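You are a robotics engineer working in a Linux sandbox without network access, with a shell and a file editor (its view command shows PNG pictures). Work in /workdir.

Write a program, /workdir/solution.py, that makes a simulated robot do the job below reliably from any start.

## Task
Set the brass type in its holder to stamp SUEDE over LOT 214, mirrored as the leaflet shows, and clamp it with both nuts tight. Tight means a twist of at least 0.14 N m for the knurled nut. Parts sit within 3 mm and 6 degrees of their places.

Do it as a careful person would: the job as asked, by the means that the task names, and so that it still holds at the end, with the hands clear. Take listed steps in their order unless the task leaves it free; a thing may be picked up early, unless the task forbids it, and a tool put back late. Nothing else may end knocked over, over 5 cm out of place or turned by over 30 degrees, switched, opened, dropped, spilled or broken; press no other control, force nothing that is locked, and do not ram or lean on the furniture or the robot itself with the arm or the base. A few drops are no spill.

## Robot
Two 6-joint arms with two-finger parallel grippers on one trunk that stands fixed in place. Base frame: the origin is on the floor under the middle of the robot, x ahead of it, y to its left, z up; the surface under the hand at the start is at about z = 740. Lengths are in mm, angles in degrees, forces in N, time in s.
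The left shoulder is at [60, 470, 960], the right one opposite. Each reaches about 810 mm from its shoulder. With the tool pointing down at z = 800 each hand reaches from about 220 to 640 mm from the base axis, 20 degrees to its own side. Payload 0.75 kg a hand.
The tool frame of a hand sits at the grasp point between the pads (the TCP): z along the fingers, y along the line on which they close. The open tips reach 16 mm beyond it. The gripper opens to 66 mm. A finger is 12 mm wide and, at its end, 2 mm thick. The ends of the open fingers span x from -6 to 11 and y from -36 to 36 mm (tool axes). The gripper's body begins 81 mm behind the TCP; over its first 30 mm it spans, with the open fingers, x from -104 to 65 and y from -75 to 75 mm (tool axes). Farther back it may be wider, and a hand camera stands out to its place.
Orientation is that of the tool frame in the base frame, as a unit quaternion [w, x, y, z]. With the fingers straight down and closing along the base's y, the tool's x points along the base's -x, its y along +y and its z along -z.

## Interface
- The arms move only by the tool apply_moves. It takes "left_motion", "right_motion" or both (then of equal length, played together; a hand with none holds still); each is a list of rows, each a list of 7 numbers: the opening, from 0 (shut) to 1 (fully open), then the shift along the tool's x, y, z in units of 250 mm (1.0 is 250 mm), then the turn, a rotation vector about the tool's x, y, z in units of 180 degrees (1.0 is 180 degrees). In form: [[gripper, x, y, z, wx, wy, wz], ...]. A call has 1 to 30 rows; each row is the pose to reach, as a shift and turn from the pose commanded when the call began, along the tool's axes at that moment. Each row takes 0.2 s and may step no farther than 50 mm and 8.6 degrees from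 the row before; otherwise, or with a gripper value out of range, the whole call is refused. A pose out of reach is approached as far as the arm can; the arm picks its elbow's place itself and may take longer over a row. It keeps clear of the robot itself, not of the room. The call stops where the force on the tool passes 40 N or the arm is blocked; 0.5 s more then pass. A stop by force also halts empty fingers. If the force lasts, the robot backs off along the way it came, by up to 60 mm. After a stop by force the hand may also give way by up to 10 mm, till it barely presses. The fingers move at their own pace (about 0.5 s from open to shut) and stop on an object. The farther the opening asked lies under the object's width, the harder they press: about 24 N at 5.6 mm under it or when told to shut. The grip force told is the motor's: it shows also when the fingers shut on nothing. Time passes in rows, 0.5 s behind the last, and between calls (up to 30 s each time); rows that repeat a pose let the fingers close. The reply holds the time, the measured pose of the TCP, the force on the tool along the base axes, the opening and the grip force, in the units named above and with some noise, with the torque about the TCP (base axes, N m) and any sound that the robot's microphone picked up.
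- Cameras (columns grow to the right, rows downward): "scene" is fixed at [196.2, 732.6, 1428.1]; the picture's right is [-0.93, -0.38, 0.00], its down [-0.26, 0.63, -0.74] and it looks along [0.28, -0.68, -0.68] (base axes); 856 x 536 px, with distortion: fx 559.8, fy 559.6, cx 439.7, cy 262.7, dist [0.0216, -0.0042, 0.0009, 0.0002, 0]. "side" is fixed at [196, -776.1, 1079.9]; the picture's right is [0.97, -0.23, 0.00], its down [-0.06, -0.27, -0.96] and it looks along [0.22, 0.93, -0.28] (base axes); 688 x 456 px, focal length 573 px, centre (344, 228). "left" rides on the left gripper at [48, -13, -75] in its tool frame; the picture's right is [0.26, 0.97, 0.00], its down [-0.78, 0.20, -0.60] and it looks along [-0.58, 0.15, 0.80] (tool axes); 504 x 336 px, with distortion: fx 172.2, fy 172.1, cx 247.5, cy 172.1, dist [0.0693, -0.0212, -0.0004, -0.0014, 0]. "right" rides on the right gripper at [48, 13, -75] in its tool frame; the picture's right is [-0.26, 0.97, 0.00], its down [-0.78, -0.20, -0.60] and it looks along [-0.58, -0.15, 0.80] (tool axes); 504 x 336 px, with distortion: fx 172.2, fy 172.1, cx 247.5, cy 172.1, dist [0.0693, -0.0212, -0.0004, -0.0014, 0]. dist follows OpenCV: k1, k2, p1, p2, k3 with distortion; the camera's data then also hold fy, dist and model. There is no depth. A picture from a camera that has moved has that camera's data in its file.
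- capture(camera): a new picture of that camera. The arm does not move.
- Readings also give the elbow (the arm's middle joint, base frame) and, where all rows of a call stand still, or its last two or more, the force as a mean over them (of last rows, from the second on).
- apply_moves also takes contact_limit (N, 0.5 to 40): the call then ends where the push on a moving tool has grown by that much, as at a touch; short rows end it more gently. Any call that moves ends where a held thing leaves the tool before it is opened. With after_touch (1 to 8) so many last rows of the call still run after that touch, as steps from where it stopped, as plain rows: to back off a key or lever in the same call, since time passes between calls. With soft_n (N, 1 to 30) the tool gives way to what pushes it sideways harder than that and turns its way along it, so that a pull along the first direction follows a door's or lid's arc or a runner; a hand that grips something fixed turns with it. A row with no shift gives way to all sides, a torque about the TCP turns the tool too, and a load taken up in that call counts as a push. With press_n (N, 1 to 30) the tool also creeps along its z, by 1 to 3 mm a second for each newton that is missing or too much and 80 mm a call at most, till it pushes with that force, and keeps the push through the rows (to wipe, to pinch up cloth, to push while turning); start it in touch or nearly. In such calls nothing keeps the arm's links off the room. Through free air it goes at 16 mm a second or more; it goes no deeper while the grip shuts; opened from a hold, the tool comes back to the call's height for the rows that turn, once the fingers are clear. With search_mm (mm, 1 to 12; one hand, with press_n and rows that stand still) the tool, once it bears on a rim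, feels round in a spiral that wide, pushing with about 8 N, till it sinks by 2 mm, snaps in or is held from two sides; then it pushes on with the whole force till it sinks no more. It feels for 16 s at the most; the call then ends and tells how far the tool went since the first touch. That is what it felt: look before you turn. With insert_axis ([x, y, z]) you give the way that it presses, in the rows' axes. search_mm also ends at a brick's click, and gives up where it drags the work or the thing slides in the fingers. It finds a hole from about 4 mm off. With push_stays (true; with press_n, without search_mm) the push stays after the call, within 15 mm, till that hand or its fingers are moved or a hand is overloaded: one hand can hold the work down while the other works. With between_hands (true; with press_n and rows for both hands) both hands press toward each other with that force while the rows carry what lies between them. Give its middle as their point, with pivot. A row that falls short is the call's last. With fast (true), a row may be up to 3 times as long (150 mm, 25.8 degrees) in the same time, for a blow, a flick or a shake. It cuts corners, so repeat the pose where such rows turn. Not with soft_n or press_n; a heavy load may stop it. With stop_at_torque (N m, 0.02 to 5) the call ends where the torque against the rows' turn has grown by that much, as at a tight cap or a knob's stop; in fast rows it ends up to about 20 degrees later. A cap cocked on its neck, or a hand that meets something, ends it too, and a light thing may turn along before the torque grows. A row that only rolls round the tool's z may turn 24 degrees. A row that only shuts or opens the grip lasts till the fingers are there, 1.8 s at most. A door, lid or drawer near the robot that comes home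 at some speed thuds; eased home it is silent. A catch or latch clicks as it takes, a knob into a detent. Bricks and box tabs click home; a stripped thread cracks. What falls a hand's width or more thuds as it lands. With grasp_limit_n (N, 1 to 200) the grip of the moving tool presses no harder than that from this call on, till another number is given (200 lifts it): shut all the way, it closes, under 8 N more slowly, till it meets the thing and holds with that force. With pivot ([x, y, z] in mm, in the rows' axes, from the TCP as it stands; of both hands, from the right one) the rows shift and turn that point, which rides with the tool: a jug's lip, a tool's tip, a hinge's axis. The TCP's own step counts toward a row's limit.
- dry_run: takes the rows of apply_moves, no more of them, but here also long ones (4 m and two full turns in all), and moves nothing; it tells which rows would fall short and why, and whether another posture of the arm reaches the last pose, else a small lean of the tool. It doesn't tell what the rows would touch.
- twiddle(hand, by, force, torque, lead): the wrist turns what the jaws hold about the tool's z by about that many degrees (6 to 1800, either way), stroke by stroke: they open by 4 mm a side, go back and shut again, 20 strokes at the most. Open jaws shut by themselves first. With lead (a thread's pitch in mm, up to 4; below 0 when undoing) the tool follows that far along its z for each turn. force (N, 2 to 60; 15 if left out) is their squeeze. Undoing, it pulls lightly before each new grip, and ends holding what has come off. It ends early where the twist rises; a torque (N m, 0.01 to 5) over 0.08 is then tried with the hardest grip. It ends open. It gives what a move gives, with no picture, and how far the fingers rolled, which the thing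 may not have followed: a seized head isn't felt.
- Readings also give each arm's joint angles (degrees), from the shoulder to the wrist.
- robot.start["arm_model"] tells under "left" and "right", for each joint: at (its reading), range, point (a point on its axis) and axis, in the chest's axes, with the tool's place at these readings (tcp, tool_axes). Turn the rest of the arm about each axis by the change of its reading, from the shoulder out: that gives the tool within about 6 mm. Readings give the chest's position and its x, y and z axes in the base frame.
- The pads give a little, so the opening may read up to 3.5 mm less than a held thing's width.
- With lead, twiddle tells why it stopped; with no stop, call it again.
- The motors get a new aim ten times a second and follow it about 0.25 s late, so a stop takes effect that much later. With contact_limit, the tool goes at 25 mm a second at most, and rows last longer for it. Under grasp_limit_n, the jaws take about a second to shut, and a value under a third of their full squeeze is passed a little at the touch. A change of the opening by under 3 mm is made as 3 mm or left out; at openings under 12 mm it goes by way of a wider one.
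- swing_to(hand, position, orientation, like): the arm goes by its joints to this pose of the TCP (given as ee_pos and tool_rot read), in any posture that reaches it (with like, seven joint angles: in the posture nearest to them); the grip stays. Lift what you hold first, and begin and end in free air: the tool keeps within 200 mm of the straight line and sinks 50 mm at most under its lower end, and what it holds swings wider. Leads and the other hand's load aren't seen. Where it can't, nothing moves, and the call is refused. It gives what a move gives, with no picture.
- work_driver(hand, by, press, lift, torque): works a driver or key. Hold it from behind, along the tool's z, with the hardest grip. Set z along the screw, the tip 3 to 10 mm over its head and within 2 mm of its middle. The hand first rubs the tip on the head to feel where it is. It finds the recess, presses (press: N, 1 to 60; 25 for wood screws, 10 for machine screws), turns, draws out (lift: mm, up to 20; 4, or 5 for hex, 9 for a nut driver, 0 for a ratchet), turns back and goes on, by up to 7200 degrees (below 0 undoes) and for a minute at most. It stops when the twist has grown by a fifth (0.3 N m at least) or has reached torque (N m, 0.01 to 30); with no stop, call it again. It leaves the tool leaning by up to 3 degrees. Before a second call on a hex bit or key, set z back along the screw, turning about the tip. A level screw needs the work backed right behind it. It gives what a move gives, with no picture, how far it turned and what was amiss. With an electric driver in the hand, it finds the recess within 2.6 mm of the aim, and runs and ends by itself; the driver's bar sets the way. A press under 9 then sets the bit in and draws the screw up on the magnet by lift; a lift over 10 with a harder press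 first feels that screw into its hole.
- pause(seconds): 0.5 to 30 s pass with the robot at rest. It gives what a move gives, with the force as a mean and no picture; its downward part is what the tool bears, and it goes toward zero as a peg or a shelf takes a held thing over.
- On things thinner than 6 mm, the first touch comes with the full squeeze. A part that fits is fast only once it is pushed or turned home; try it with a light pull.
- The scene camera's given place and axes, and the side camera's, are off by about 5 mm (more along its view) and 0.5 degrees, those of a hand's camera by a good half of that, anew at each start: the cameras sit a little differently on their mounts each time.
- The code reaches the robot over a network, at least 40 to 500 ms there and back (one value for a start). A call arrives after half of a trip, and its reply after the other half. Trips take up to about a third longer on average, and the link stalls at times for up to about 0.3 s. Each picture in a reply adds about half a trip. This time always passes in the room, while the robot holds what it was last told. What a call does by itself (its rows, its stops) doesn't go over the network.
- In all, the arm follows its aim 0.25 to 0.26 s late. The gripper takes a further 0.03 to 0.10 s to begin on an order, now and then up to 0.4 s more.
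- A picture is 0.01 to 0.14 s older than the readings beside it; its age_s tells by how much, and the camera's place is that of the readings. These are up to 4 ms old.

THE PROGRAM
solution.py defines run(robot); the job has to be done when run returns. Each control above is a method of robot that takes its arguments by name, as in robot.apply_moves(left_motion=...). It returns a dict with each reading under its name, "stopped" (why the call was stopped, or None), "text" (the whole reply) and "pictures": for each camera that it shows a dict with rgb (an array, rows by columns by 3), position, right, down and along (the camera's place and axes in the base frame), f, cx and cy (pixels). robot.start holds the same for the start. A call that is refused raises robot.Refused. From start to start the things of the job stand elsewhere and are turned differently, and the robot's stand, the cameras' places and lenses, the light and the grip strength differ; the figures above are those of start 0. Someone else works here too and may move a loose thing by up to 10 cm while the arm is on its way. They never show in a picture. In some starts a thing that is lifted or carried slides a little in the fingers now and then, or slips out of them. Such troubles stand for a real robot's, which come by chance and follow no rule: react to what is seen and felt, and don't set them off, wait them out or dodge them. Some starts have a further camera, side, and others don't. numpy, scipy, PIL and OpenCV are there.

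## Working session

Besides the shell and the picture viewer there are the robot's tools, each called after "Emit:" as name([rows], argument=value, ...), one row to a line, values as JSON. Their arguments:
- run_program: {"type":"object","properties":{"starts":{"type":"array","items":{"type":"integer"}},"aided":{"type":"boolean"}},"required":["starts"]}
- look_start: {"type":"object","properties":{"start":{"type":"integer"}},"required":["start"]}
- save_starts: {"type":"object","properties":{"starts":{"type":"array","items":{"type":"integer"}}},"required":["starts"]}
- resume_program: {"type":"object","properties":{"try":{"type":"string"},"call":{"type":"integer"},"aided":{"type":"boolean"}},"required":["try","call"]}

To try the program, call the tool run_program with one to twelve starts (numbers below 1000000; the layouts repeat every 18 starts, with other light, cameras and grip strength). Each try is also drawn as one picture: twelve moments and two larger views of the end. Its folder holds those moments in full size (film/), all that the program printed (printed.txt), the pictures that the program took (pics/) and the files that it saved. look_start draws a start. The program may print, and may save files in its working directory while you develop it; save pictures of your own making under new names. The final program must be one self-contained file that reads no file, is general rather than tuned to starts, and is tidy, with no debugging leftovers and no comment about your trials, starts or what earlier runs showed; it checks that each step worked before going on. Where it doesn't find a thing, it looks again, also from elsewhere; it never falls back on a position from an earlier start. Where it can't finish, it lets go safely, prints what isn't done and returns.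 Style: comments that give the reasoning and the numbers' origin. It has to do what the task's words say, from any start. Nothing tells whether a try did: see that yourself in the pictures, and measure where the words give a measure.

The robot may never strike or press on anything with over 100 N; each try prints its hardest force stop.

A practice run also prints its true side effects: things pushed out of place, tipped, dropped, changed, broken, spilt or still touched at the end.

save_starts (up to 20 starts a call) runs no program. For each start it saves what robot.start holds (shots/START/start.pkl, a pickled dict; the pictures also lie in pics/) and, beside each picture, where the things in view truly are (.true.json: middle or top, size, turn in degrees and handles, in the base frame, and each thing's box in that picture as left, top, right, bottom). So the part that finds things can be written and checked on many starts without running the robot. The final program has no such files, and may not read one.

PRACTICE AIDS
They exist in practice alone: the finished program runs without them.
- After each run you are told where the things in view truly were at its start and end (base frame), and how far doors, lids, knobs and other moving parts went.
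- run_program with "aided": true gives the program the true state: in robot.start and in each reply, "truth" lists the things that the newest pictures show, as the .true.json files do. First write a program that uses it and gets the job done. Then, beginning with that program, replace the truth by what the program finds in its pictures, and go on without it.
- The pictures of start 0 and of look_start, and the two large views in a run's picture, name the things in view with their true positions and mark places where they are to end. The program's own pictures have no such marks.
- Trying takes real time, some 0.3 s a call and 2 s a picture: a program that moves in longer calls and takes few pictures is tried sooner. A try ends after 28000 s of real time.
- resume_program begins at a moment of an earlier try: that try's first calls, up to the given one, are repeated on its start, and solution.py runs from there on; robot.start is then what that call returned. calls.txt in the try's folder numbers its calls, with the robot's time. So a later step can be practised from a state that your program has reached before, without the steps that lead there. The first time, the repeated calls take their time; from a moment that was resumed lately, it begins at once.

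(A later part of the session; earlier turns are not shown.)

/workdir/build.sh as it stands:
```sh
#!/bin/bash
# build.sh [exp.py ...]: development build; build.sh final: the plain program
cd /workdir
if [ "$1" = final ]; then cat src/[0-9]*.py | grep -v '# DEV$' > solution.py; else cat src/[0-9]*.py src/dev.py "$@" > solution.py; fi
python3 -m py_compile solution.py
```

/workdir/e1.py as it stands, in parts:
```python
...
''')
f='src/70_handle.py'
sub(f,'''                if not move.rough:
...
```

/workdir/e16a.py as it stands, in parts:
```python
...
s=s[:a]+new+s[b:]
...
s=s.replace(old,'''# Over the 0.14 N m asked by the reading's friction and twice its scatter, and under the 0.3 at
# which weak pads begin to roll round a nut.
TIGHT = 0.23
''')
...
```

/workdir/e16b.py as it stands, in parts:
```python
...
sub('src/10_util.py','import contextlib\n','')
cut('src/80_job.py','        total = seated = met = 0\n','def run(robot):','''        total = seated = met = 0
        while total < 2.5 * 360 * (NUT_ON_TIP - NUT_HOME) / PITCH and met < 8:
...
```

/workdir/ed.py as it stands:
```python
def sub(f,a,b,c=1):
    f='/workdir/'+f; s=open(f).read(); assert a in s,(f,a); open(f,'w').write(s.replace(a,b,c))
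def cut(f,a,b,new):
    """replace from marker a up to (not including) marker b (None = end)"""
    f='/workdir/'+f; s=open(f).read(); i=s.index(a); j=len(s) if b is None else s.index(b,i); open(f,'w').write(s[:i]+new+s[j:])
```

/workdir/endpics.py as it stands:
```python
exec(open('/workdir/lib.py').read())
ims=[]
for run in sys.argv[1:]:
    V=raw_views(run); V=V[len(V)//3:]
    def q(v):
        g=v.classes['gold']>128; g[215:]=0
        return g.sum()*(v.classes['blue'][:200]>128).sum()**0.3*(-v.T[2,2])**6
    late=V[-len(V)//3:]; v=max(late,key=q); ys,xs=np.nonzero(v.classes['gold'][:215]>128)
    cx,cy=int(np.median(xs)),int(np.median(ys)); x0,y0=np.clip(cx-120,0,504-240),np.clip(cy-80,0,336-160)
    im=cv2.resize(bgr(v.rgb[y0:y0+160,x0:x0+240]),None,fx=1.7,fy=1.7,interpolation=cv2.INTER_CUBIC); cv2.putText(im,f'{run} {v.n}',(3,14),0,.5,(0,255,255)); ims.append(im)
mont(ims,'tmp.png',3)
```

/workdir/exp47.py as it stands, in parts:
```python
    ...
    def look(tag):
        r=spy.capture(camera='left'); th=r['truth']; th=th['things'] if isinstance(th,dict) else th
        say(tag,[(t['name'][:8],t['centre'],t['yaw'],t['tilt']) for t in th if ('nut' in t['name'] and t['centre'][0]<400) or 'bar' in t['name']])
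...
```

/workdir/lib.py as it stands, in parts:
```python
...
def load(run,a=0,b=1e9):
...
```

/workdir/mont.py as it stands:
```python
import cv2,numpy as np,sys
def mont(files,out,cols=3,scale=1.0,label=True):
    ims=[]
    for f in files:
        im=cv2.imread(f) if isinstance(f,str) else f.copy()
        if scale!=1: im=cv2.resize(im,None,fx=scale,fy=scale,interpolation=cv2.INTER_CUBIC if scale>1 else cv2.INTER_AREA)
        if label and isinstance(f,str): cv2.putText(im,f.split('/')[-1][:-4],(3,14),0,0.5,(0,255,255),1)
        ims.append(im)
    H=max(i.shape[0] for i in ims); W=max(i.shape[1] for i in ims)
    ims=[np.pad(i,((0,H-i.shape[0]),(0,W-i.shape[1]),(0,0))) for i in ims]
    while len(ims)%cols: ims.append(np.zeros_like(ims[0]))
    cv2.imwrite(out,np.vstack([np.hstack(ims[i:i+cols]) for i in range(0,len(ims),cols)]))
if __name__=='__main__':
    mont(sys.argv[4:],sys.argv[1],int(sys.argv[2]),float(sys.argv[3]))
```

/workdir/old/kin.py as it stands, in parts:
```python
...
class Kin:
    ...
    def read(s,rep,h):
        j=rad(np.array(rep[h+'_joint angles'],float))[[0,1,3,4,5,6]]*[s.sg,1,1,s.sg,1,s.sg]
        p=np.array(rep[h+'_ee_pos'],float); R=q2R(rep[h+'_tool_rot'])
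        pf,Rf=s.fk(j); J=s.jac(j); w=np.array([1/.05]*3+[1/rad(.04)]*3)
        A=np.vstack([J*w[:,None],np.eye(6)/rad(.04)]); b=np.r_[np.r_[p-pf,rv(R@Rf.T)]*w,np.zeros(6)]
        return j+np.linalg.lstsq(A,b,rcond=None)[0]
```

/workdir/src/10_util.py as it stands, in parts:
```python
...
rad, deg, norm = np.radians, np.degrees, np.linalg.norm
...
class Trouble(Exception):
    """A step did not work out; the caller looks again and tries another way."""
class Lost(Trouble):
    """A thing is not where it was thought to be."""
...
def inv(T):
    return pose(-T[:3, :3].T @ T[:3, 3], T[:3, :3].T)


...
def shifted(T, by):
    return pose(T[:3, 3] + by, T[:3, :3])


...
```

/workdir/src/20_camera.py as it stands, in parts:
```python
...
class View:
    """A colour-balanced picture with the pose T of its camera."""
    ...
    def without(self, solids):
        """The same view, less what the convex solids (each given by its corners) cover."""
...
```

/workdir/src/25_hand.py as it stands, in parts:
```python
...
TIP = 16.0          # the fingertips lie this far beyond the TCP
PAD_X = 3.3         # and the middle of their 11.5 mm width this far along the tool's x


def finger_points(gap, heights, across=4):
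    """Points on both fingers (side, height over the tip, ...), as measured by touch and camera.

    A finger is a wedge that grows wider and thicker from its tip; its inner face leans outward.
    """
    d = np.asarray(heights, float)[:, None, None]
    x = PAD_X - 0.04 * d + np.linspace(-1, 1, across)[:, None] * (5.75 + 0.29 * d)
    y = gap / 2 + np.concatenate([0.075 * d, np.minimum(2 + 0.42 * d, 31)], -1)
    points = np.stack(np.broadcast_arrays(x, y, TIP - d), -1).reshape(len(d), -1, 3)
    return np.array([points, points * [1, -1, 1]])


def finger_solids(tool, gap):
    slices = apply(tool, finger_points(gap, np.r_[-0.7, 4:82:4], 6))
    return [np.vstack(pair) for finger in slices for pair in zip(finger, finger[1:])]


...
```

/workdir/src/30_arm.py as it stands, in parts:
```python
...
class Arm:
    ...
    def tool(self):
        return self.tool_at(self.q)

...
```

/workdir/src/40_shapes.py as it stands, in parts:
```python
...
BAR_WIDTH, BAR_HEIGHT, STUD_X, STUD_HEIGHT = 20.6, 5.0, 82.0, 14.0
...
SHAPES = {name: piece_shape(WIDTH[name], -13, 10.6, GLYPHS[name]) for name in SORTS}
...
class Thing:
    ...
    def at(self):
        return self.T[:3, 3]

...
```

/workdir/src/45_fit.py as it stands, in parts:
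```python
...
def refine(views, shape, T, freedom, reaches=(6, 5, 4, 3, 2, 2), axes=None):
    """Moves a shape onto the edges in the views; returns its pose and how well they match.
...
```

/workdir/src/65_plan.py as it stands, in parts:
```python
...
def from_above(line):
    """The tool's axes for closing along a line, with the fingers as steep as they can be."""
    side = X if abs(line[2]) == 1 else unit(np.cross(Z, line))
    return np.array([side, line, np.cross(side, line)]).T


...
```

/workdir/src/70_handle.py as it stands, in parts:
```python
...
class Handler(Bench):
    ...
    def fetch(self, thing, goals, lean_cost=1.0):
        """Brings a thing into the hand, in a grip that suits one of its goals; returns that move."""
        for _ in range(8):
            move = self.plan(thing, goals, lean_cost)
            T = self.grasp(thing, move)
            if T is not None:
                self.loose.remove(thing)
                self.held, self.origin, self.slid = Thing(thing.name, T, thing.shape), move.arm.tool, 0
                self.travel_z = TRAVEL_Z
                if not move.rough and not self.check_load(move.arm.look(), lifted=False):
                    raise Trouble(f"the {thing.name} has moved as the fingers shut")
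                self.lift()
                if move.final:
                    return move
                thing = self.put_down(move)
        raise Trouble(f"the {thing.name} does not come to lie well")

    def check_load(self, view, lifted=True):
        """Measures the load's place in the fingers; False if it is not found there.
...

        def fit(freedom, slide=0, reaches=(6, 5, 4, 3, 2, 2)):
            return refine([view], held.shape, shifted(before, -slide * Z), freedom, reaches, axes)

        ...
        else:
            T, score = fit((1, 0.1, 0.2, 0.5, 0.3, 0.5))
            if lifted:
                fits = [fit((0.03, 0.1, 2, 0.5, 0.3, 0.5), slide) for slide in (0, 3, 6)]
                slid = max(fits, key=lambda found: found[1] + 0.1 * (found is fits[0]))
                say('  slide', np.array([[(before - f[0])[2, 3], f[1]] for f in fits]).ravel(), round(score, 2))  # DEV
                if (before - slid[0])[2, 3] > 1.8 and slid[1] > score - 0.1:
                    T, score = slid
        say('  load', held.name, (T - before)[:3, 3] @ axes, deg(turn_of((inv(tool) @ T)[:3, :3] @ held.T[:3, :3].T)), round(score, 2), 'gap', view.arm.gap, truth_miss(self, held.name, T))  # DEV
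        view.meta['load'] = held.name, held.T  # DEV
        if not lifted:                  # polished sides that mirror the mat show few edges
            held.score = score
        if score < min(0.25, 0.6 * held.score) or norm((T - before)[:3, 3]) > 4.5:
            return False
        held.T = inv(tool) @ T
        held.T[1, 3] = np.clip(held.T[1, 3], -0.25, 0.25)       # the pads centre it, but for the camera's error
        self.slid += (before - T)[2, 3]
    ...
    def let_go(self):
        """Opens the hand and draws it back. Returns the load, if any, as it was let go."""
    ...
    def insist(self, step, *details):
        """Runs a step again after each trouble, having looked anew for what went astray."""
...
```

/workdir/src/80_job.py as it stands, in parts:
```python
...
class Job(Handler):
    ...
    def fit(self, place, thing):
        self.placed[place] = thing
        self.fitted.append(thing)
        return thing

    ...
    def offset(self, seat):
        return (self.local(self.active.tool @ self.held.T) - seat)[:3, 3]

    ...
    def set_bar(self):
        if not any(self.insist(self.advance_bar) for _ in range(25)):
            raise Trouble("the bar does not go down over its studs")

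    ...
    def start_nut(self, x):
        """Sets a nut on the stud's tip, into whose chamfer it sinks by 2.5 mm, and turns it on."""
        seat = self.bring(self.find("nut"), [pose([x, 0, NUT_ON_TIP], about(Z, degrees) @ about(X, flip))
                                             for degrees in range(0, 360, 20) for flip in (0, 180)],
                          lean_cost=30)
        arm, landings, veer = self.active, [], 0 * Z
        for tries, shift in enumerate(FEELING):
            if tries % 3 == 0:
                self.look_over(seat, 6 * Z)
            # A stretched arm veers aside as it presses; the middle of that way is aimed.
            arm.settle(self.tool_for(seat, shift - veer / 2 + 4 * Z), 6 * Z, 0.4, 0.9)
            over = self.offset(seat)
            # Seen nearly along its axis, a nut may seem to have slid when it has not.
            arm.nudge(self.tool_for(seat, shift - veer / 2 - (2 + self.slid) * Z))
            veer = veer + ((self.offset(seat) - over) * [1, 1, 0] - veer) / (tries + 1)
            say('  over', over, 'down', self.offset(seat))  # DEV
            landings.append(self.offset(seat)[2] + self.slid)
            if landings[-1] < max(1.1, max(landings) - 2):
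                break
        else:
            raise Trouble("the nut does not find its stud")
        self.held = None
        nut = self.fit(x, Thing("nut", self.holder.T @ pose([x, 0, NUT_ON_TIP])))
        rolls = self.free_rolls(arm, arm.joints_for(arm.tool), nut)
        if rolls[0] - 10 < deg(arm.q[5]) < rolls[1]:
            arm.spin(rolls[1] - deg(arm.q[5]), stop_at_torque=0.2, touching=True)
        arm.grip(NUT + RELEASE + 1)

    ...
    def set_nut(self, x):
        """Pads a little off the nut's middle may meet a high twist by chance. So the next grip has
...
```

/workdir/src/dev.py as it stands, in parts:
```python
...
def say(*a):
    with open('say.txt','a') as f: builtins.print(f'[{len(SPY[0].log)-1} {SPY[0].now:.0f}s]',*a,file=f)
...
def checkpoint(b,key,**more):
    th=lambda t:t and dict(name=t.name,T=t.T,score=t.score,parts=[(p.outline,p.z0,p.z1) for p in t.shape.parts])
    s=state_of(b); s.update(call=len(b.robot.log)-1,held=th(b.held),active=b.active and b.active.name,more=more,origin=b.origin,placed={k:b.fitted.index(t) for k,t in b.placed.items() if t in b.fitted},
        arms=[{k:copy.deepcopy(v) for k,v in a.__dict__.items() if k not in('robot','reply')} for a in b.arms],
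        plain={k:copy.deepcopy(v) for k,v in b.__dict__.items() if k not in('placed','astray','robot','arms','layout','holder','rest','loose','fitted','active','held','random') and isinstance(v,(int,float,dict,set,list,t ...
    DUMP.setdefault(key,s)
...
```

```bash
cd /workdir && cat > m125.py <<'E'
exec(open('/workdir/lib.py').read())
import re
n=0
for f in sorted(glob.glob('runs/05[589]*/log.pkl')+glob.glob('runs/082*/log.pkl')):
    run=f[5:-8]; S=open(f[:-7]+'say.txt').read().splitlines()
    calls=[int(re.match(r'\[(\d+)',S[k+1])[1]) for k,l in enumerate(S[:-1]) if '  grasp' in l and '  load' in S[k+1] and 'bar' not in l]
    d=pickle.load(open(f,'rb')); caps=[i for i,l in enumerate(d['log']) if l[0]=='capture']
    files=sorted(glob.glob(f[:-7]+'pics/*.png'),key=lambda s:int(s.split('/')[-1].split('_')[0])); files=dict(zip(caps[::-1],files[::-1]))
    for m in d['views']:
        if m['call'] not in calls or 'load' not in m or m['load'][0] not in SHAPES: continue
        p=d['log'][m['call']][2]['pictures'][m['arm']]
        v=View(dict(p,rgb=cv2.imread(files[m['call']])[...,::-1]),m['gains']); v.__dict__.update(m); tool=v.T@inv(v.cam); v=v.without(finger_solids(tool,v.gap))
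        name,H=m['load']; before=tool@H; axes=from_above(tool[:3,1]); n+=1
        F=[refine([v],SHAPES[name],shifted(before,k*axes[:,0]),(1,.1,.2,.5,.3,.5),(6,5,4,3,2,2),axes) for k in (0,-4,4)]
        X_=[((T-before)[:3,3]@axes[:,0],s) for T,s in F]; b=max(X_,key=lambda x:x[1])
        if b[1]>X_[0][1]+0.02 and abs(b[0]-X_[0][0])>1 or X_[0][1]<0.25: print(run,m['call'],name,np.array(X_).ravel())
print(n)
E
timeout 550 python3 m125.py; grep -E -A14 "load nut \[ ?-(2\.[5-9]|3\.)" runs/0[5-8]*/say.txt | grep -E "load nut \[ ?-[23]|over|TROUBLE|  nut " | sed 's/  */ /g; s/runs.//; s/.say.txt//' | cut -c1-120
```

```text
055_start64 580 spacer [-0.1   0.17 -3.83  0.06  4.06  0.06]
055_start64 618 1 [-1.89  0.42 -3.99  0.5   3.82  0.3 ]
058_start58 272 spacer [-0.33  0.23 -3.37  0.18  4.33  0.13]
059_start68 121 S [ 0.71  0.37 -2.24  0.65  3.8   0.24]
082_start1007 166 nut [-1.47  0.49 -3.02  0.53  5.62  0.15]
358
050_start13:[420 950s] load nut [-3.04 -0.32 -0.07] [-0.01 0.01 -0. ] 0.63 gap 19.5 true[ 0.45 0.53 -1.16] yaw -89 tilt 
050_start13-[449 1018s] over [ 0.1 -0.37 4.29] down [1.41 0.44 1.52]
050_start13-[452 1024s] over [ 0.58 -0.21 4.66] down [3.62 0.98 2.34]
050_start9:[567 1109s] load nut [-2.62 -0.02 -0.03] [0.01 0.03 0. ] 0.55 gap 19.4 true[-0.93 0.08 -0.17] yaw 42 tilt 0/0
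050_start9-[577 1130s] over [ 0.04 -0.22 3.81] down [1.36 1.69 2.74]
050_start9-[579 1134s] over [0.93 0.23 4.69] down [2.08 1.57 2.67]
050_start9-[584 1146s] over [-0.36 0.43 3.99] down [-0.55 0.33 -0.09]
050_start9-[590 1155s] nut [-81.89 -0.15 15.17] 0.52 true[-0.73 0.55 -1.42] yaw 87 tilt 0/0
050_start9-[600 1174s] nut [-82.07 -0.05 14.65] 0.53 true[-0.65 0.25 -0.95] yaw 38 tilt 0/0
051_start14:[460 975s] load nut [-2.84 0.16 -0.06] [0.01 0.02 0. ] 0.59 gap 19.5 true[ 0.74 -0.45 -0.27] yaw 87 tilt 0/0
051_start14-[484 1027s] over [-0.2 0.14 3.66] down [-1.46 0.91 1.78]
051_start14-[488 1035s] over [0.35 0.01 3.97] down [ 0.05 -0.78 -0.78]
058_start63:[374 842s] load nut [-2.67 -0.03 -0.05] [-0.06 0.01 0.01] 0.68 gap 19.4 true[-0.45 -0.3 -1.14] yaw -58 tilt 
058_start63-[382 858s] over [-0.14 0.26 3.84] down [-1.29 1.12 2.64]
058_start63-[384 862s] over [ 1.18 -0.12 4.82] down [ 0.26 1.15 -0.28]
058_start63-[390 872s] nut [82.22 0.03 15.56] 0.64 true[-0.48 -0.47 -0.95] yaw 26 tilt 0/0
058_start63-[401 895s] nut [82.21 -0.03 14.53] 0.59 true[-0.64 -0.47 -0.98] yaw -16 tilt 0/0
059_start68:[552 1229s] load nut [-2.56 -0.01 -0.04] [-0.04 0. -0. ] 0.57 gap 20.0 true[ 0.13 -0.13 -1.05] yaw -78 tilt 
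059_start68-[563 1251s] over [0.02 0.14 4.09] down [-1.24 0.38 2.47]
059_start68-[567 1260s] over [1.08 0.04 4.88] down [-0.16 1.47 2.27]
059_start68-[570 1266s] over [0.42 0.16 4.6 ] down [-0.02 0.84 1.59]
059_start68-[575 1275s] over [ 0.47 -1.44 4.34] down [-1.45 0.81 -0.1 ]
082_start1007:[358 862s] load nut [-2.82 -0. -0.02] [-0.01 0.03 -0. ] 0.47 gap 19.6 true[ 0.85 0.04 -1.11] yaw -87 tilt 
082_start1007-[368 890s] over [-0.04 0.19 3.78] down [ 1.06 -1.46 2.6 ]
082_start1007-[371 897s] over [0.1 1.01 3.67] down [ 1.12 -0.42 2.63]
082_start1007-[378 914s] over [-0.62 1.11 3.91] down [-0.47 0.92 2.69]
082_start1007-[383 925s] over [-0.45 0.14 3.87] down [-1.02 -1.05 -0.3 ]
```

```bash
cd /workdir && grep -n "class Lost" -A8 src/*.py && cat > e16c.py <<'E'
exec(open('ed.py').read())
cut('src/70_handle.py','        def fit(freedom, slide=0','        say(\'  load\'','''        def fit(freedom, shifts, reaches=(6, 5, 4, 3, 2, 2)):
            fits = [refine([view], held.shape, shifted(before, shift), freedom, reaches, axes) for shift in shifts]
            return max(fits, key=lambda found: found[1] + 0.1 * (found is fits[0]))

        if held.name == "bar":          # it may droop, and nothing shows a shift along it
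            T, score = fit((0.02, 0.7, 0.5, 3, 8, 1), [0], (9, 6, 5, 4, 3, 2, 2))
        else:                           # shutting pads may move it further than one fit follows
            T, score = fit((1, 0.1, 0.2, 0.5, 0.3, 0.5), [0] if lifted else np.outer((0, -4, 4), axes[:, 0]))
            if lifted:
                slid = fit((0.03, 0.1, 2, 0.5, 0.3, 0.5), np.outer((0, 3, 6), -Z))
                say('  slide', round((before - slid[0])[2, 3], 2), round(slid[1], 2), round(score, 2))  # DEV
                if (before - slid[0])[2, 3] > 1.8 and slid[1] > score - 0.1:
                    T, score = slid
''')
sub('src/70_handle.py','''                if not move.rough and not self.check_load(move.arm.look(), lifted=False):
                    raise Trouble(f"the {thing.name} has moved as the fingers shut")
''','''                seen = move.rough or self.check_load(move.arm.look(), lifted=False)
                # A nut that has rolled to the pads' edge would tip when pressed on its stud.
                if not seen or (move.final and thing.name == "nut" and self.held.at[0] < PAD_X - PAD / 2):
                    raise Lost(self.let_go(), "has moved as the fingers shut")
''')
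sub('src/25_hand.py','''PAD_X = 3.3         # and the middle of their 11.5 mm width this far along the tool's x
''','''PAD = 11.5          # their width
PAD_X = 3.3         # and its middle, along the tool's x
''')
sub('src/25_hand.py','(5.75 + 0.29 * d)','(PAD / 2 + 0.29 * d)')
sub('src/80_job.py','''            if landings[-1] < max(1.1, max(landings) - 2):
                break
''','''            # Far to one side, it has not sunk in but tipped off the stud.
            if landings[-1] < max(0.6, max(landings) - 2) and norm(self.offset(seat)[:2]) < 2.3:
                break
''')
E
python3 e16c.py; grep -n "def shifted" -A4 src/10_util.py; grep -n "def at" -B1 -A2 src/40_shapes.py; grep -n "def search" -A42 src/60_bench.py | head -120; grep -n "\bPAD\b" src/*.py
```

```text
src/10_util.py:30:class Lost(Trouble):
src/10_util.py-31-    """A thing is not where it was thought to be."""
src/10_util.py-32-
src/10_util.py-33-    def __init__(self, thing, why="is not where it was expected"):
src/10_util.py-34-        super().__init__(f"the {thing.name} {why}")
src/10_util.py-35-        self.thing = thing
src/10_util.py-36-
src/10_util.py-37-
src/10_util.py-38-# ---------------------------------------------------------------- poses (4 x 4 matrices, mm)
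68:def shifted(T, by):
69-    return pose(T[:3, 3] + by, T[:3, :3])
70-
71-
72-def between(A, B, share):
167-    @property
168:    def at(self):
169-        return self.T[:3, 3]
170-
367:    def search(self, thing):
368-        """Looks for a thing within the 10 cm by which it may have been moved or have fallen."""
369-        self.forget(thing)
370-        if thing.name == "bar":
371-            self.travel_z = LEANING_Z
372-        views = self.look_round(np.array([*thing.at[:2], MAT_Z]), 220 if thing.name == "bar" else 160, 3)
373-        if thing is not self.holder:
374-            return self.take_stock(views, thing.kind, ANYWHERE, thing.at[:2])
375-        found = self.layout.find_holder(views) or self.layout.find_holder(self.look_everywhere())
376-        if not found:
377-            raise Lost(thing)
378-        self.move_holder(found.T)
379-
380:    def search_everywhere(self, kind):
381-        self.loose = [thing for thing in self.loose if thing.kind != kind]
382-        for zone in (OWN, NEXT_DOOR):
383-            if self.lacking(kind) > 0:
384-                self.take_stock(self.look_everywhere(zone), kind, zone)
385-
386-    def local(self, T):
387-        """A pose in the holder's axes."""
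388-        return inv(self.holder.T) @ T
389-
390-    def move_holder(self, T):
391-        for thing in self.fitted:
392-            thing.T = T @ inv(self.holder.T) @ thing.T
393-        self.holder.T = T
394-
395-    def unclaimed(self, xy):
396-        return all(thing.beside(xy) > 5 for thing in self.loose) and all(
397-            thing.beside(xy) > 0 for thing in self.fitted if thing.name != "bar")
398-
399-    def lacking(self, kind):
400-        return STOCK[kind] - sum(thing.kind == kind for thing in self.loose + self.fitted)
src/25_hand.py:6:PAD = 11.5          # their width
src/25_hand.py:16:    x = PAD_X - 0.04 * d + np.linspace(-1, 1, across)[:, None] * (PAD / 2 + 0.29 * d)
src/70_handle.py:104:                if not seen or (move.final and thing.name == "nut" and self.held.at[0] < PAD_X - PAD / 2):
```

```bash
cd /workdir && cat > exp49.py <<'E'
def main(spy):
    b=Job(spy); b.insist(b.survey); once=set(); check=b.check_load
    def check_load(view,lifted=True):
        ok=check(view,lifted)
        if not lifted:
            say('  inhand',b.held.name,b.held.at)
            if b.held.kind not in once: once.add(b.held.kind); return False
        return ok
    b.check_load=check_load
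    try:
        b.insist(b.set_next_piece); b.set_bar()
        for x in (STUD_X,-STUD_X): say('STEP nut'); checkpoint(b,f'nut{x}'); b.set_nut(x)
    finally: b.astray.clear(); b.insist(b.stand_back)
E
./build.sh exp49.py; python3 endpics.py 083_start168 083_start169 083_start171 083_start172 083_start173
```

```text
(no output)
```

View /workdir/tmp.png

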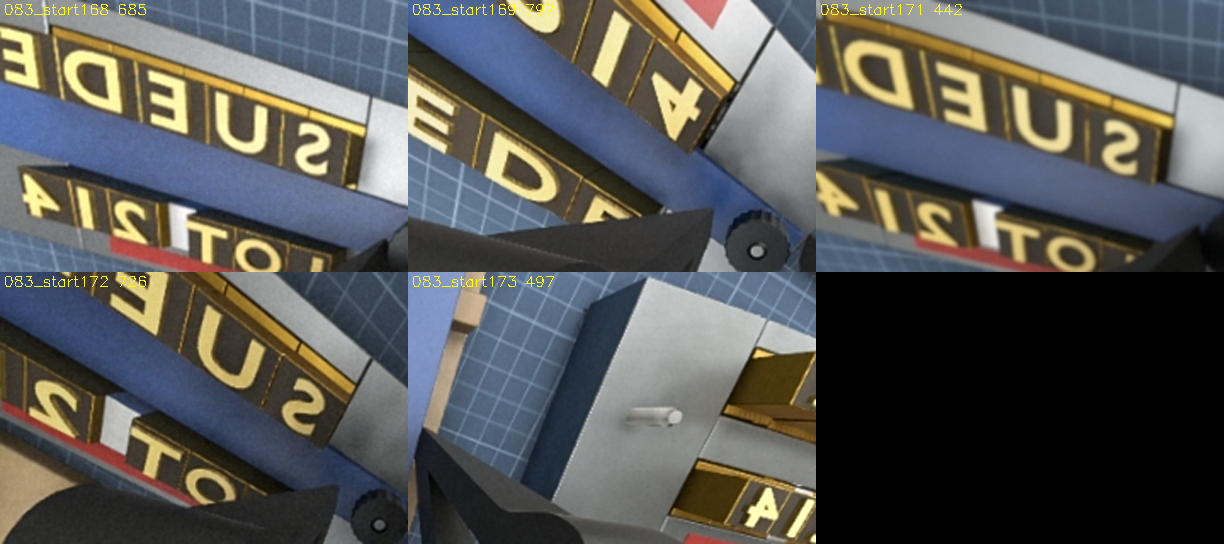

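Emit:
run_program(starts=[1034,1043,1032,1038], aided=true)

```text
start 1034: the program ran to its end; ended at 1154 s after 667 calls; force stops 1, the hardest at 40 N; side effects: none; picture: runs/086_start1034/film.png
truly, at the start (base frame, mm): type holder middle [390.0, 48.0, 759.0], turned 1.0 degrees; brass type middle [616.0, -196.0, 753.0], turned 2.0 degrees; brass type middle [317.0, 451.0, 753.0], turned 171.0 degrees; brass type middle [295.0, 164.0, 753.0], turned 12.0 degrees; brass type middle [546.0, 303.0, 753.0], turned 44.0 degrees; brass type middle [306.0, 319.0, 753.0], turned -174.0 degrees; brass type middle [379.0, -230.0, 763.0], turned 109.0 degrees; brass type middle [444.0, 430.0, 753.0], turned -161.0 degrees; brass type middle [385.0, -75.0, 763.0], turned -135.0 degrees; spacer block middle [357.0, 227.0, 744.0], turned 143.0 degrees; brass type middle [306.0, 209.0, 753.0], turned 140.0 degrees; brass type middle [471.0, -43.0, 753.0], turned 126.0 degrees; brass type middle [466.0, -122.0, 753.0], turned 93.0 degrees; clamp bar middle [541.0, 89.0, 758.0], turned -95.0 degrees; knurled nut middle [351.0, 124.0, 744.0], turned 165.0 degrees; knurled nut middle [560.0, -224.0, 744.0], turned 68.0 degrees
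truly, at the end (base frame, mm): type holder middle [391.0, 49.0, 759.0], turned 0.0 degrees; brass type middle [432.0, 71.0, 769.0], turned 0.0 degrees; brass type middle [317.0, 451.0, 753.0], turned 171.0 degrees; brass type middle [295.0, 164.0, 753.0], turned 12.0 degrees; brass type middle [546.0, 303.0, 753.0], turned 44.0 degrees; brass type middle [306.0, 319.0, 753.0], turned -174.0 degrees; brass type middle [379.0, -230.0, 763.0], turned 109.0 degrees; brass type middle [444.0, 430.0, 753.0], turned -161.0 degrees; brass type middle [385.0, -75.0, 763.0], turned -135.0 degrees; spacer block middle [357.0, 227.0, 744.0], turned 143.0 degrees; brass type middle [306.0, 209.0, 753.0], turned 140.0 degrees; brass type middle [471.0, -43.0, 753.0], turned 126.0 degrees; brass type middle [466.0, -122.0, 753.0], turned 93.0 degrees; clamp bar middle [390.0, 52.0, 767.0], turned -180.0 degrees; knurled nut middle [473.0, 52.0, 774.0], turned 162.0 degrees; knurled nut middle [309.0, 51.0, 774.0], turned -176.0 degrees

start 1043: the program ran to its end; ended at 1775 s after 1147 calls; force stops 0; side effects: none; picture: runs/086_start1043/film.png
truly, at the start (base frame, mm): type holder middle [501.0, 83.0, 759.0], turned 92.0 degrees; brass type middle [421.0, -212.0, 753.0], turned -98.0 degrees; brass type middle [623.0, 259.0, 756.0], turned -142.0 degrees; brass type middle [444.0, -150.0, 753.0], turned -114.0 degrees; brass type middle [422.0, 343.0, 753.0], turned 55.0 degrees; brass type middle [529.0, 373.0, 763.0], turned 89.0 degrees; brass type middle [581.0, -44.0, 753.0], turned 170.0 degrees; brass type middle [388.0, 58.0, 753.0], turned 156.0 degrees; brass type middle [416.0, -72.0, 753.0], turned -92.0 degrees; spacer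 block middle [567.0, 433.0, 760.0], turned -104.0 degrees; brass type middle [579.0, 94.0, 753.0], turned -13.0 degrees; brass type middle [485.0, -55.0, 753.0], turned 88.0 degrees; brass type middle [594.0, -282.0, 763.0], turned 156.0 degrees; clamp bar middle [657.0, 74.0, 758.0], turned -93.0 degrees; knurled nut middle [712.0, 345.0, 744.0], turned -157.0 degrees; knurled nut middle [402.0, -154.0, 744.0], turned 98.0 degrees
truly, at the end (base frame, mm): type holder middle [501.0, 84.0, 759.0], turned 91.0 degrees; brass type middle [477.0, 126.0, 769.0], turned 91.0 degrees; brass type middle [623.0, 259.0, 756.0], turned -142.0 degrees; brass type middle [444.0, -150.0, 753.0], turned -114.0 degrees; brass type middle [422.0, 343.0, 753.0], turned 55.0 degrees; brass type middle [529.0, 373.0, 763.0], turned 89.0 degrees; brass type middle [581.0, -44.0, 753.0], turned 170.0 degrees; brass type middle [388.0, 58.0, 753.0], turned 156.0 degrees; brass type middle [416.0, -72.0, 753.0], turned -92.0 degrees; spacer block middle [567.0, 433.0, 760.0], turned -104.0 degrees; brass type middle [579.0, 94.0, 753.0], turned -13.0 degrees; brass type middle [485.0, -55.0, 753.0], turned 88.0 degrees; brass type middle [594.0, -282.0, 763.0], turned 156.0 degrees; clamp bar middle [498.0, 84.0, 767.0], turned -90.0 degrees; knurled nut middle [498.0, 2.0, 774.0], turned 167.0 degrees; knurled nut middle [497.0, 166.0, 774.0], turned 170.0 degrees

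start 1032: the program ran to its end; ended at 1440 s after 713 calls; force stops 0; side effects: none; picture: runs/086_start1032/film.png
truly, at the start (base frame, mm): type holder middle [456.0, 72.0, 759.0], turned -93.0 degrees; brass type middle [387.0, -168.0, 750.0], turned 172.0 degrees; brass type middle [576.0, 215.0, 753.0], turned -82.0 degrees; brass type middle [337.0, 18.0, 753.0], turned 2.0 degrees; brass type middle [355.0, 282.0, 753.0], turned -43.0 degrees; brass type middle [351.0, 124.0, 753.0], turned 61.0 degrees; brass type middle [538.0, 70.0, 753.0], turned -154.0 degrees; brass type middle [348.0, 221.0, 753.0], turned 113.0 degrees; brass type middle [618.0, -189.0, 753.0], turned 23.0 degrees; spacer block middle [629.0, 410.0, 750.0], turned -42.0 degrees; brass type middle [624.0, 268.0, 753.0], turned 122.0 degrees; brass type middle [568.0, -176.0, 753.0], turned -49.0 degrees; brass type middle [346.0, -253.0, 753.0], turned -66.0 degrees; clamp bar middle [604.0, 57.0, 758.0], turned -94.0 degrees; knurled nut middle [452.0, 211.0, 750.0], turned -166.0 degrees; knurled nut middle [598.0, -121.0, 744.0], turned 124.0 degrees
truly, at the end (base frame, mm): type holder middle [458.0, 72.0, 759.0], turned -92.0 degrees; brass type middle [479.0, 31.0, 769.0], turned -91.0 degrees; brass type middle [576.0, 215.0, 753.0], turned -82.0 degrees; brass type middle [337.0, 18.0, 753.0], turned 2.0 degrees; brass type middle [355.0, 282.0, 753.0], turned -43.0 degrees; brass type middle [351.0, 124.0, 753.0], turned 61.0 degrees; brass type middle [538.0, 70.0, 753.0], turned -154.0 degrees; brass type middle [348.0, 221.0, 753.0], turned 113.0 degrees; brass type middle [618.0, -189.0, 753.0], turned 23.0 degrees; spacer block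 middle [629.0, 410.0, 750.0], turned -42.0 degrees; brass type middle [624.0, 268.0, 753.0], turned 122.0 degrees; brass type middle [568.0, -176.0, 753.0], turned -49.0 degrees; brass type middle [346.0, -253.0, 753.0], turned -66.0 degrees; clamp bar middle [461.0, 73.0, 767.0], turned 88.0 degrees; knurled nut middle [459.0, -10.0, 774.0], turned -46.0 degrees; knurled nut middle [464.0, 154.0, 774.0], turned 5.0 degrees

start 1038: the program ran to its end; ended at 1456 s after 813 calls; force stops 0; side effects: none; picture: runs/086_start1038/film.png
truly, at the start (base frame, mm): type holder middle [478.0, 115.0, 759.0], turned -91.0 degrees; brass type middle [570.0, -53.0, 753.0], turned 106.0 degrees; brass type middle [401.0, 173.0, 753.0], turned -55.0 degrees; brass type middle [617.0, -50.0, 753.0], turned 33.0 degrees; brass type middle [625.0, 367.0, 753.0], turned 16.0 degrees; brass type middle [636.0, 417.0, 753.0], turned 53.0 degrees; brass type middle [338.0, -191.0, 753.0], turned -35.0 degrees; brass type middle [595.0, 287.0, 753.0], turned 126.0 degrees; brass type middle [357.0, -46.0, 753.0], turned 103.0 degrees; spacer block middle [396.0, 35.0, 750.0], turned -100.0 degrees; brass type middle [388.0, 231.0, 753.0], turned 24.0 degrees; brass type middle [547.0, -71.0, 746.0], turned -64.0 degrees; brass type middle [372.0, 114.0, 753.0], turned -107.0 degrees; clamp bar middle [569.0, 121.0, 758.0], turned -84.0 degrees; knurled nut middle [450.0, 359.0, 754.0], turned -66.0 degrees; knurled nut middle [574.0, -109.0, 744.0], turned 144.0 degrees
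truly, at the end (base frame, mm): type holder middle [478.0, 115.0, 759.0], turned -91.0 degrees; brass type middle [500.0, 74.0, 769.0], turned -91.0 degrees; brass type middle [401.0, 173.0, 753.0], turned -55.0 degrees; brass type middle [617.0, -50.0, 753.0], turned 33.0 degrees; brass type middle [625.0, 367.0, 753.0], turned 16.0 degrees; brass type middle [636.0, 417.0, 753.0], turned 53.0 degrees; brass type middle [338.0, -191.0, 753.0], turned -35.0 degrees; brass type middle [595.0, 287.0, 753.0], turned 126.0 degrees; brass type middle [357.0, -46.0, 753.0], turned 103.0 degrees; spacer block middle [396.0, 35.0, 750.0], turned -100.0 degrees; brass type middle [388.0, 231.0, 753.0], turned 24.0 degrees; brass type middle [547.0, -71.0, 746.0], turned -4.0 degrees; brass type middle [372.0, 114.0, 753.0], turned -107.0 degrees; clamp bar middle [481.0, 116.0, 767.0], turned -91.0 degrees; knurled nut middle [480.0, 33.0, 774.0], turned 79.0 degrees; knurled nut middle [482.0, 197.0, 774.0], turned 41.0 degrees
```

```bash
cd /workdir && for s in 1034 1043 1032 1038; do echo "== $s"; grep -E "inhand nut|over .* down|TROUBLE|force stop.*(40|force)|  met [2-9]|  nut 3" runs/086_start$s/say.txt | grep -v trim | grep -v torque | sed 's/  */ /g; s/\[ /[/g' | cut -c1-130; done; grep -B6 -A3 "force stop" runs/086_start1034/say.txt | sed 's/  */ /g' | cut -c1-170 | head -30
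```

```text
== 1034
[83 196s] TROUBLE the S has moved as the fingers shut
[110 251s] force stop stopped in row 6 (right hand): the force on the tool passed its limit at 40 N (the readings are from after t
[133 305s] TROUBLE the bar has moved as the fingers shut
[189 441s] inhand nut [2.4 -0.01 13.15]
[192 446s] TROUBLE the nut has moved as the fingers shut
[214 498s] inhand nut [0.7 -0.01 13.65]
[222 512s] over [0.18 -0.29 4.2 ] down [1.41 -1.59 2.89]
[224 516s] over [0.18 0.39 4.72] down [3.11 -1.74 3.11]
[226 520s] over [-1.44 1.47 4. ] down [-0.92 0.24 3.1 ]
[232 531s] over [-0.77 0.03 3.45] down [1.15 -0.15 -0.17]
[385 743s] met 2 27 318
[393 763s] nut 3 [81.94 -0.22 9.28] 0.54 true[-0.38 0.73 -1.01] yaw 19 tilt 0/0
[402 785s] inhand nut [-0.1 0.01 13.83]
[411 806s] over [-0.23 -0.18 3.65] down [1.42 0.33 2.26]
[415 815s] over [-0.09 -0.59 4.04] down [0.39 0.89 2.35]
[418 821s] over [-0.75 -0.19 4.45] down [0.18 1.83 2.46]
[427 838s] over [-0.27 -1.02 3.85] down [1.05 0.93 2.34]
[429 842s] over [0.29 -0.04 3.33] down [2.22 2.57 2.14]
[431 846s] over [-1.62 -0.94 4.86] down [-0.94 1.33 2.34]
[436 854s] over [0.39 -1.61 4.23] down [2.48 0.94 2.13]
[443 870s] over [-0.33 -0.15 3.92] down [1.18 1.26 1.94]
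[445 873s] over [-1.63 -1.66 3.64] down [-1.02 -1.04 -0.88]
[656 1130s] met 2 24 314
[664 1149s] nut 3 [-81.74 -0.3 8.87] 0.42 true[-0.39 0.45 -1.27] yaw -4 tilt 0/0
== 1043
[105 233s] TROUBLE the S has moved as the fingers shut
[170 368s] TROUBLE the bar is not where it was expected
[199 426s] TROUBLE the bar has moved as the fingers shut
[223 475s] TROUBLE the bar is not where it was expected
[272 582s] inhand nut [-0.98 -0. 14.28]
[275 588s] TROUBLE the nut has moved as the fingers shut
[298 648s] inhand nut [2.11 -0. 15.76]
[314 684s] inhand nut [-1.36 -0.03 13.45]
[321 699s] over [-0.31 0.09 4.3 ] down [-0.4 -0.1 1.58]
[323 702s] over [0.4 0.03 3.8 ] down [0.51 0.48 -0.61]
[496 906s] TROUBLE the left arm was stopped: stopped in row 1 (left hand): the held thing left the tool; the commanded pose is now
[518 933s] met 2 37 147
[526 950s] nut 3 [81.92 -0.01 9.62] 0.55 true[0.5 -0.39 -1.01] yaw -77 tilt 0/0
[533 967s] inhand nut [0.43 -0.01 14.08]
[541 982s] over [0.13 0.28 3.68] down [-0.42 0.07 -0.36]
[544 988s] over [0.58 -0.12 4.04] down [-0.27 0.16 -0.16]
[546 992s] over [-0.26 0.7 3.52] down [-0.39 0.19 -0.08]
[554 1007s] over [-0.18 -0.95 4.38] down [-0.49 -0.55 0.33]
[561 1023s] TROUBLE the left arm was stopped: stopped in row 8 (left hand): the held thing left the tool; the commanded pose is no
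[1136 1754s] met 2 36 437
[1144 1769s] nut 3 [-82.25 0.08 9.69] 0.49 true[0.8 -0.23 -0.96] yaw -76 tilt 1/0
== 1032
[90 225s] TROUBLE the type has moved as the fingers shut
[121 296s] TROUBLE the type is not where it was expected
[181 438s] TROUBLE the bar has moved as the fingers shut
[205 497s] TROUBLE the left arm was stopped: stopped in row 5 (left hand): the held thing left the tool; the commanded pose is now
[253 617s] inhand nut [0.96 -0.02 14.84]
[256 623s] TROUBLE the nut has moved as the fingers shut
[277 673s] inhand nut [1.84 0. 13.91]
[294 719s] inhand nut [-0.46 0.02 12.94]
[303 736s] over [0.31 0.32 4.02] down [0.07 -0.21 -0.19]
[568 1149s] met 2 29 174
[576 1165s] nut 3 [82.17 -0.28 10.24] 0.52 true[-0.13 -0.08 -0.49] yaw -46 tilt 1/180
[583 1185s] inhand nut [1.67 0.01 15.19]
[598 1219s] inhand nut [-1.17 -0.05 14.14]
[608 1243s] over [-0.1 -0.06 4.45] down [0.03 -0.33 -0.6 ]
[703 1418s] met 2 16 0
[710 1434s] nut 3 [-82.13 -0.31 9.64] 0.53 true[-0.38 -0.41 -1.04] yaw 83 tilt 1/0
== 1038
[86 200s] TROUBLE the S has moved as the fingers shut
[114 259s] TROUBLE the S is not where it was expected
[179 385s] TROUBLE the bar has moved as the fingers shut
[234 509s] inhand nut [2.17 -0. 16.34]
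[237 514s] TROUBLE the nut has moved as the fingers shut
[261 565s] inhand nut [0.46 0.01 13.78]
[273 589s] over [0.26 0.36 3.26] down [1.25 1.45 2.81]
[281 606s] over [-0.32 -0.58 5.37] down [0.14 -0.42 -0.18]
[596 1089s] met 2 35 339
[603 1102s] nut 3 [82.03 -0.13 9.59] 0.52 true[-0.13 0.56 -1.07] yaw 10 tilt 1/0
[612 1127s] inhand nut [2.24 -0. 14.95]
[629 1166s] inhand nut [1.36 -0. 14.38]
[640 1190s] over [0.18 0.47 4.48] down [-0.3 0.2 2.56]
[649 1209s] over [1.5 0.58 4.01] down [1.24 1.82 3.19]
[656 1223s] over [-0.73 0.43 4.97] down [0.53 2.04 3.09]
[663 1236s] over [0.25 -1.07 3.69] down [-0.04 -0.42 0.01]
[803 1436s] met 2 22 180
[810 1450s] nut 3 [-81.91 -0.14 9.43] 0.52 true[0.68 -0.18 -1.24] yaw 48 tilt 0/0
[102 234s] slide 1.62 0.71 0.7
[102 234s] load S [0.15 0.03 0.06] [0.16 0.11 0.04] 0.7 gap 18.6 true[ 0.16 -0.05 1.66] yaw -0 tilt 0/1
[102 234s] holder [ 0.08 -0.08] 0.01 0.59 [True]
[105 241s] over [-5.85 0.45 10.23] down [-3.41 0.56 9.97] trim [-0.08 0.59 0.98]
[107 245s] over [-5.76 0.29 10.02] down [-3.37 0.66 10.12] trim [-0.08 0.59 0.98]
[109 249s] over [-6.14 -0.61 9.73] down [-5.01 -0.43 3.13] trim [-0.08 0.59 0.98]
[110 251s] force stop stopped in row 6 (right hand): the force on the tool passed its limit at 40 N (the readings are from after the stop); the commanded pose is now the 
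[110 251s] slid [-0.01 -0.03 2.71]
[111 253s] slid [0.32 0.41 2.33]
[114 256s] holder [-0.11 0.05] -0.05 0.59 [True]
```

```bash
cd /workdir && awk -F'[][ ]' '$2>=526 && $2<=600' runs/086_start1043/say.txt | grep -v "  holder" | sed 's/  */ /g; s/\[ /[/g' | cut -c1-140; awk -F'[][ ]' '$2>=470 && $2<=520' runs/086_start1043/say.txt | grep -v "  holder" | sed 's/  */ /g; s/\[ /[/g' | cut -c1-140; grep -c stroke runs/086_start1043/say.txt;  grep -E "twists|met" runs/086_start1043/say.txt | tail -22 | sed 's/  */ /g' | cut -c1-110
```

```text
[526 950s] nut 3 [81.92 -0.01 9.62] 0.55 true[0.5 -0.39 -1.01] yaw -77 tilt 0/0
[526 950s] STEP nut
[529 960s] confirm nut [-0.56 -0.09 -0. ] 0.4 True true[0.33 -0.5 0.47] yaw 20 tilt 0/0
[532 967s] grasp nut left lean 22 width 22.0 gap 19.5 final True [-0.04 0.06 0.11]
[533 967s] load nut [0.43 -0.01 0.03] [-0.02 -0.02 -0.01] 0.54 gap 19.5 true[0.83 -0.9 -0.1 ] yaw 18 tilt 0/0
[533 967s] inhand nut [0.43 -0.01 14.08]
[536 974s] slide 1.8 0.56 0.56
[536 974s] load nut [0. 0.02 1.8 ] [0.04 -0.01 0.02] 0.56 gap 19.5 true[0.75 0.09 -0.01] yaw 18 tilt 0/1
[538 976s] slide 0.55 0.55 0.56
[538 976s] load nut [0.47 -0.01 -0.01] [-0. 0.01 -0. ] 0.56 gap 19.5 true[1.45 -0.62 -0.11] yaw 18 tilt 0/1
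[541 982s] over [0.13 0.28 3.68] down [-0.42 0.07 -0.36]
[544 988s] over [0.58 -0.12 4.04] down [-0.27 0.16 -0.16]
[546 992s] over [-0.26 0.7 3.52] down [-0.39 0.19 -0.08]
[548 994s] slide 1.56 0.61 0.64
[548 994s] load nut [0.54 0. -0.01] [0.01 -0. -0. ] 0.64 gap 19.5 true[1.01 -0.4 1.03] yaw 17 tilt 0/0
[554 1007s] over [-0.18 -0.95 4.38] down [-0.49 -0.55 0.33]
[561 1023s] TROUBLE the left arm was stopped: stopped in row 8 (left hand): the held thing left the tool; the commanded pose is now the meas
[571 1046s] on stud? [-82.1 0.32 15.09] 0.55
[576 1053s] nut 1 [-82.14 0.18 15.65] 0.47 true[0.13 0.06 -0.87] yaw -81 tilt 0/0
[578 1058s] stroke right lean 19 40 gap 20.3 [0.7 -0.56 12.1 ] 21.3
[579 1059s] twists 0.0 0 20.0
[580 1060s] met 0 40 0
[583 1062s] nut 1 [-82.04 -0.11 15.32] 0.48 true[0.43 0.16 -1.21] yaw -51 tilt 0/0
[585 1068s] stroke right lean 19 40 gap 20.6 [0.19 -0.89 12.07] 21.2
[586 1068s] twists 0.0 0 20.0
[587 1070s] met 0 40 0
[590 1072s] nut 1 [-82. -0.08 15.2 ] 0.49 true[0.38 0.19 -0.34] yaw -9 tilt 0/0
[592 1077s] stroke right lean 19 40 gap 20.6 [0.14 -1.04 11.85] 20.7
[593 1078s] twists 0.0 0 20.0
[594 1080s] met 0 40 0
[597 1082s] nut 1 [-82.05 -0.1 14.97] 0.48 true[0.45 0.16 -0.58] yaw 36 tilt 0/0
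[599 1087s] stroke right lean 19 40 gap 20.6 [0.34 -0.9 11.12] 21.3
[600 1088s] twists 0.0 0 19.8
[470 881s] twists [0.21 0.19 0.18 0.19 -0.02 0.2 0.18 0.19 0.19 0.22 0.23 0.32] 16.6 110
[471 882s] met 1 110 110
[474 885s] nut 1 [82.17 -0.05 9.24] 0.5 true[0.39 -0.4 -1.47] yaw -75 tilt 0/0
[476 890s] stroke left lean 0 320 gap 21.0 [-0.69 -0.47 7.32] 21.2
[496 906s] twists off [0.22 0.23 0.2 0.24 0.2 0.09 -0. 0.08 0.03 0.17 0.19 0.19] 0.0 75
[496 906s] TROUBLE the left arm was stopped: stopped in row 1 (left hand): the held thing left the tool; the commanded pose is now the measu
[504 918s] nut 1 [82.17 -0.05 9.26] 0.49 true[0.24 -0.32 -1.46] yaw 83 tilt 0/0
[506 924s] stroke left lean 0 320 gap 19.7 [-0.79 -0.4 7.17] 21.1
[517 932s] twists [0. 0.11 0.11 0.1 0.07 0.13 0.17 0.18 0.22 0.21 0.22 0.28] 19.8 37
[518 933s] met 2 37 147
66
[950 1561s] twists 0.1 0.14 19.8
[951 1563s] met 0 41 41
[966 1578s] twists 0.11 0.22 19.8
[967 1580s] met 0 45 86
[980 1594s] twists 0.12 0.22 19.7
[981 1595s] met 0 41 127
[1001 1614s] twists 0.21 0.35 18.9
[1002 1615s] met 0 45 172
[1020 1633s] twists 0.21 0.34 19.0
[1021 1634s] met 0 41 213
[1042 1657s] twists 0.21 0.32 19.5
[1043 1658s] met 0 40 253
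[1061 1676s] twists 0.22 0.34 19.0
[1062 1677s] met 0 41 294
[1078 1696s] twists [ 0. 0. -0.01 0.14 0.17 0.32 0.3 0.25 0.34 0.24 0.31 0.33] 20.6 30
[1079 1697s] met 1 30 324
[1098 1715s] twists 0.21 0.34 18.9
[1099 1717s] met 0 43 367
[1116 1734s] twists [0.08 0.17 0.19 0.22 0.34 0.31 0.23 0.26 0.32 0.21 0.27 0.35] 20.6 34
[1117 1735s] met 1 34 401
[1135 1752s] twists [0.13 0.14 0.2 0.3 0.21 0.28 0.29 0.31 0.34 0.28 0.16 0.29] 20.6 36
[1136 1754s] met 2 36 437
```

```bash
cd /workdir && ./build.sh final && python3 lint.py; awk 'length>120' solution.py | wc -l; grep -c "DEV\|say(" solution.py; cp solution.py old/final_f.py; cp -r src old/src_ctx16f
```

```text
attrs set()
0
0
```

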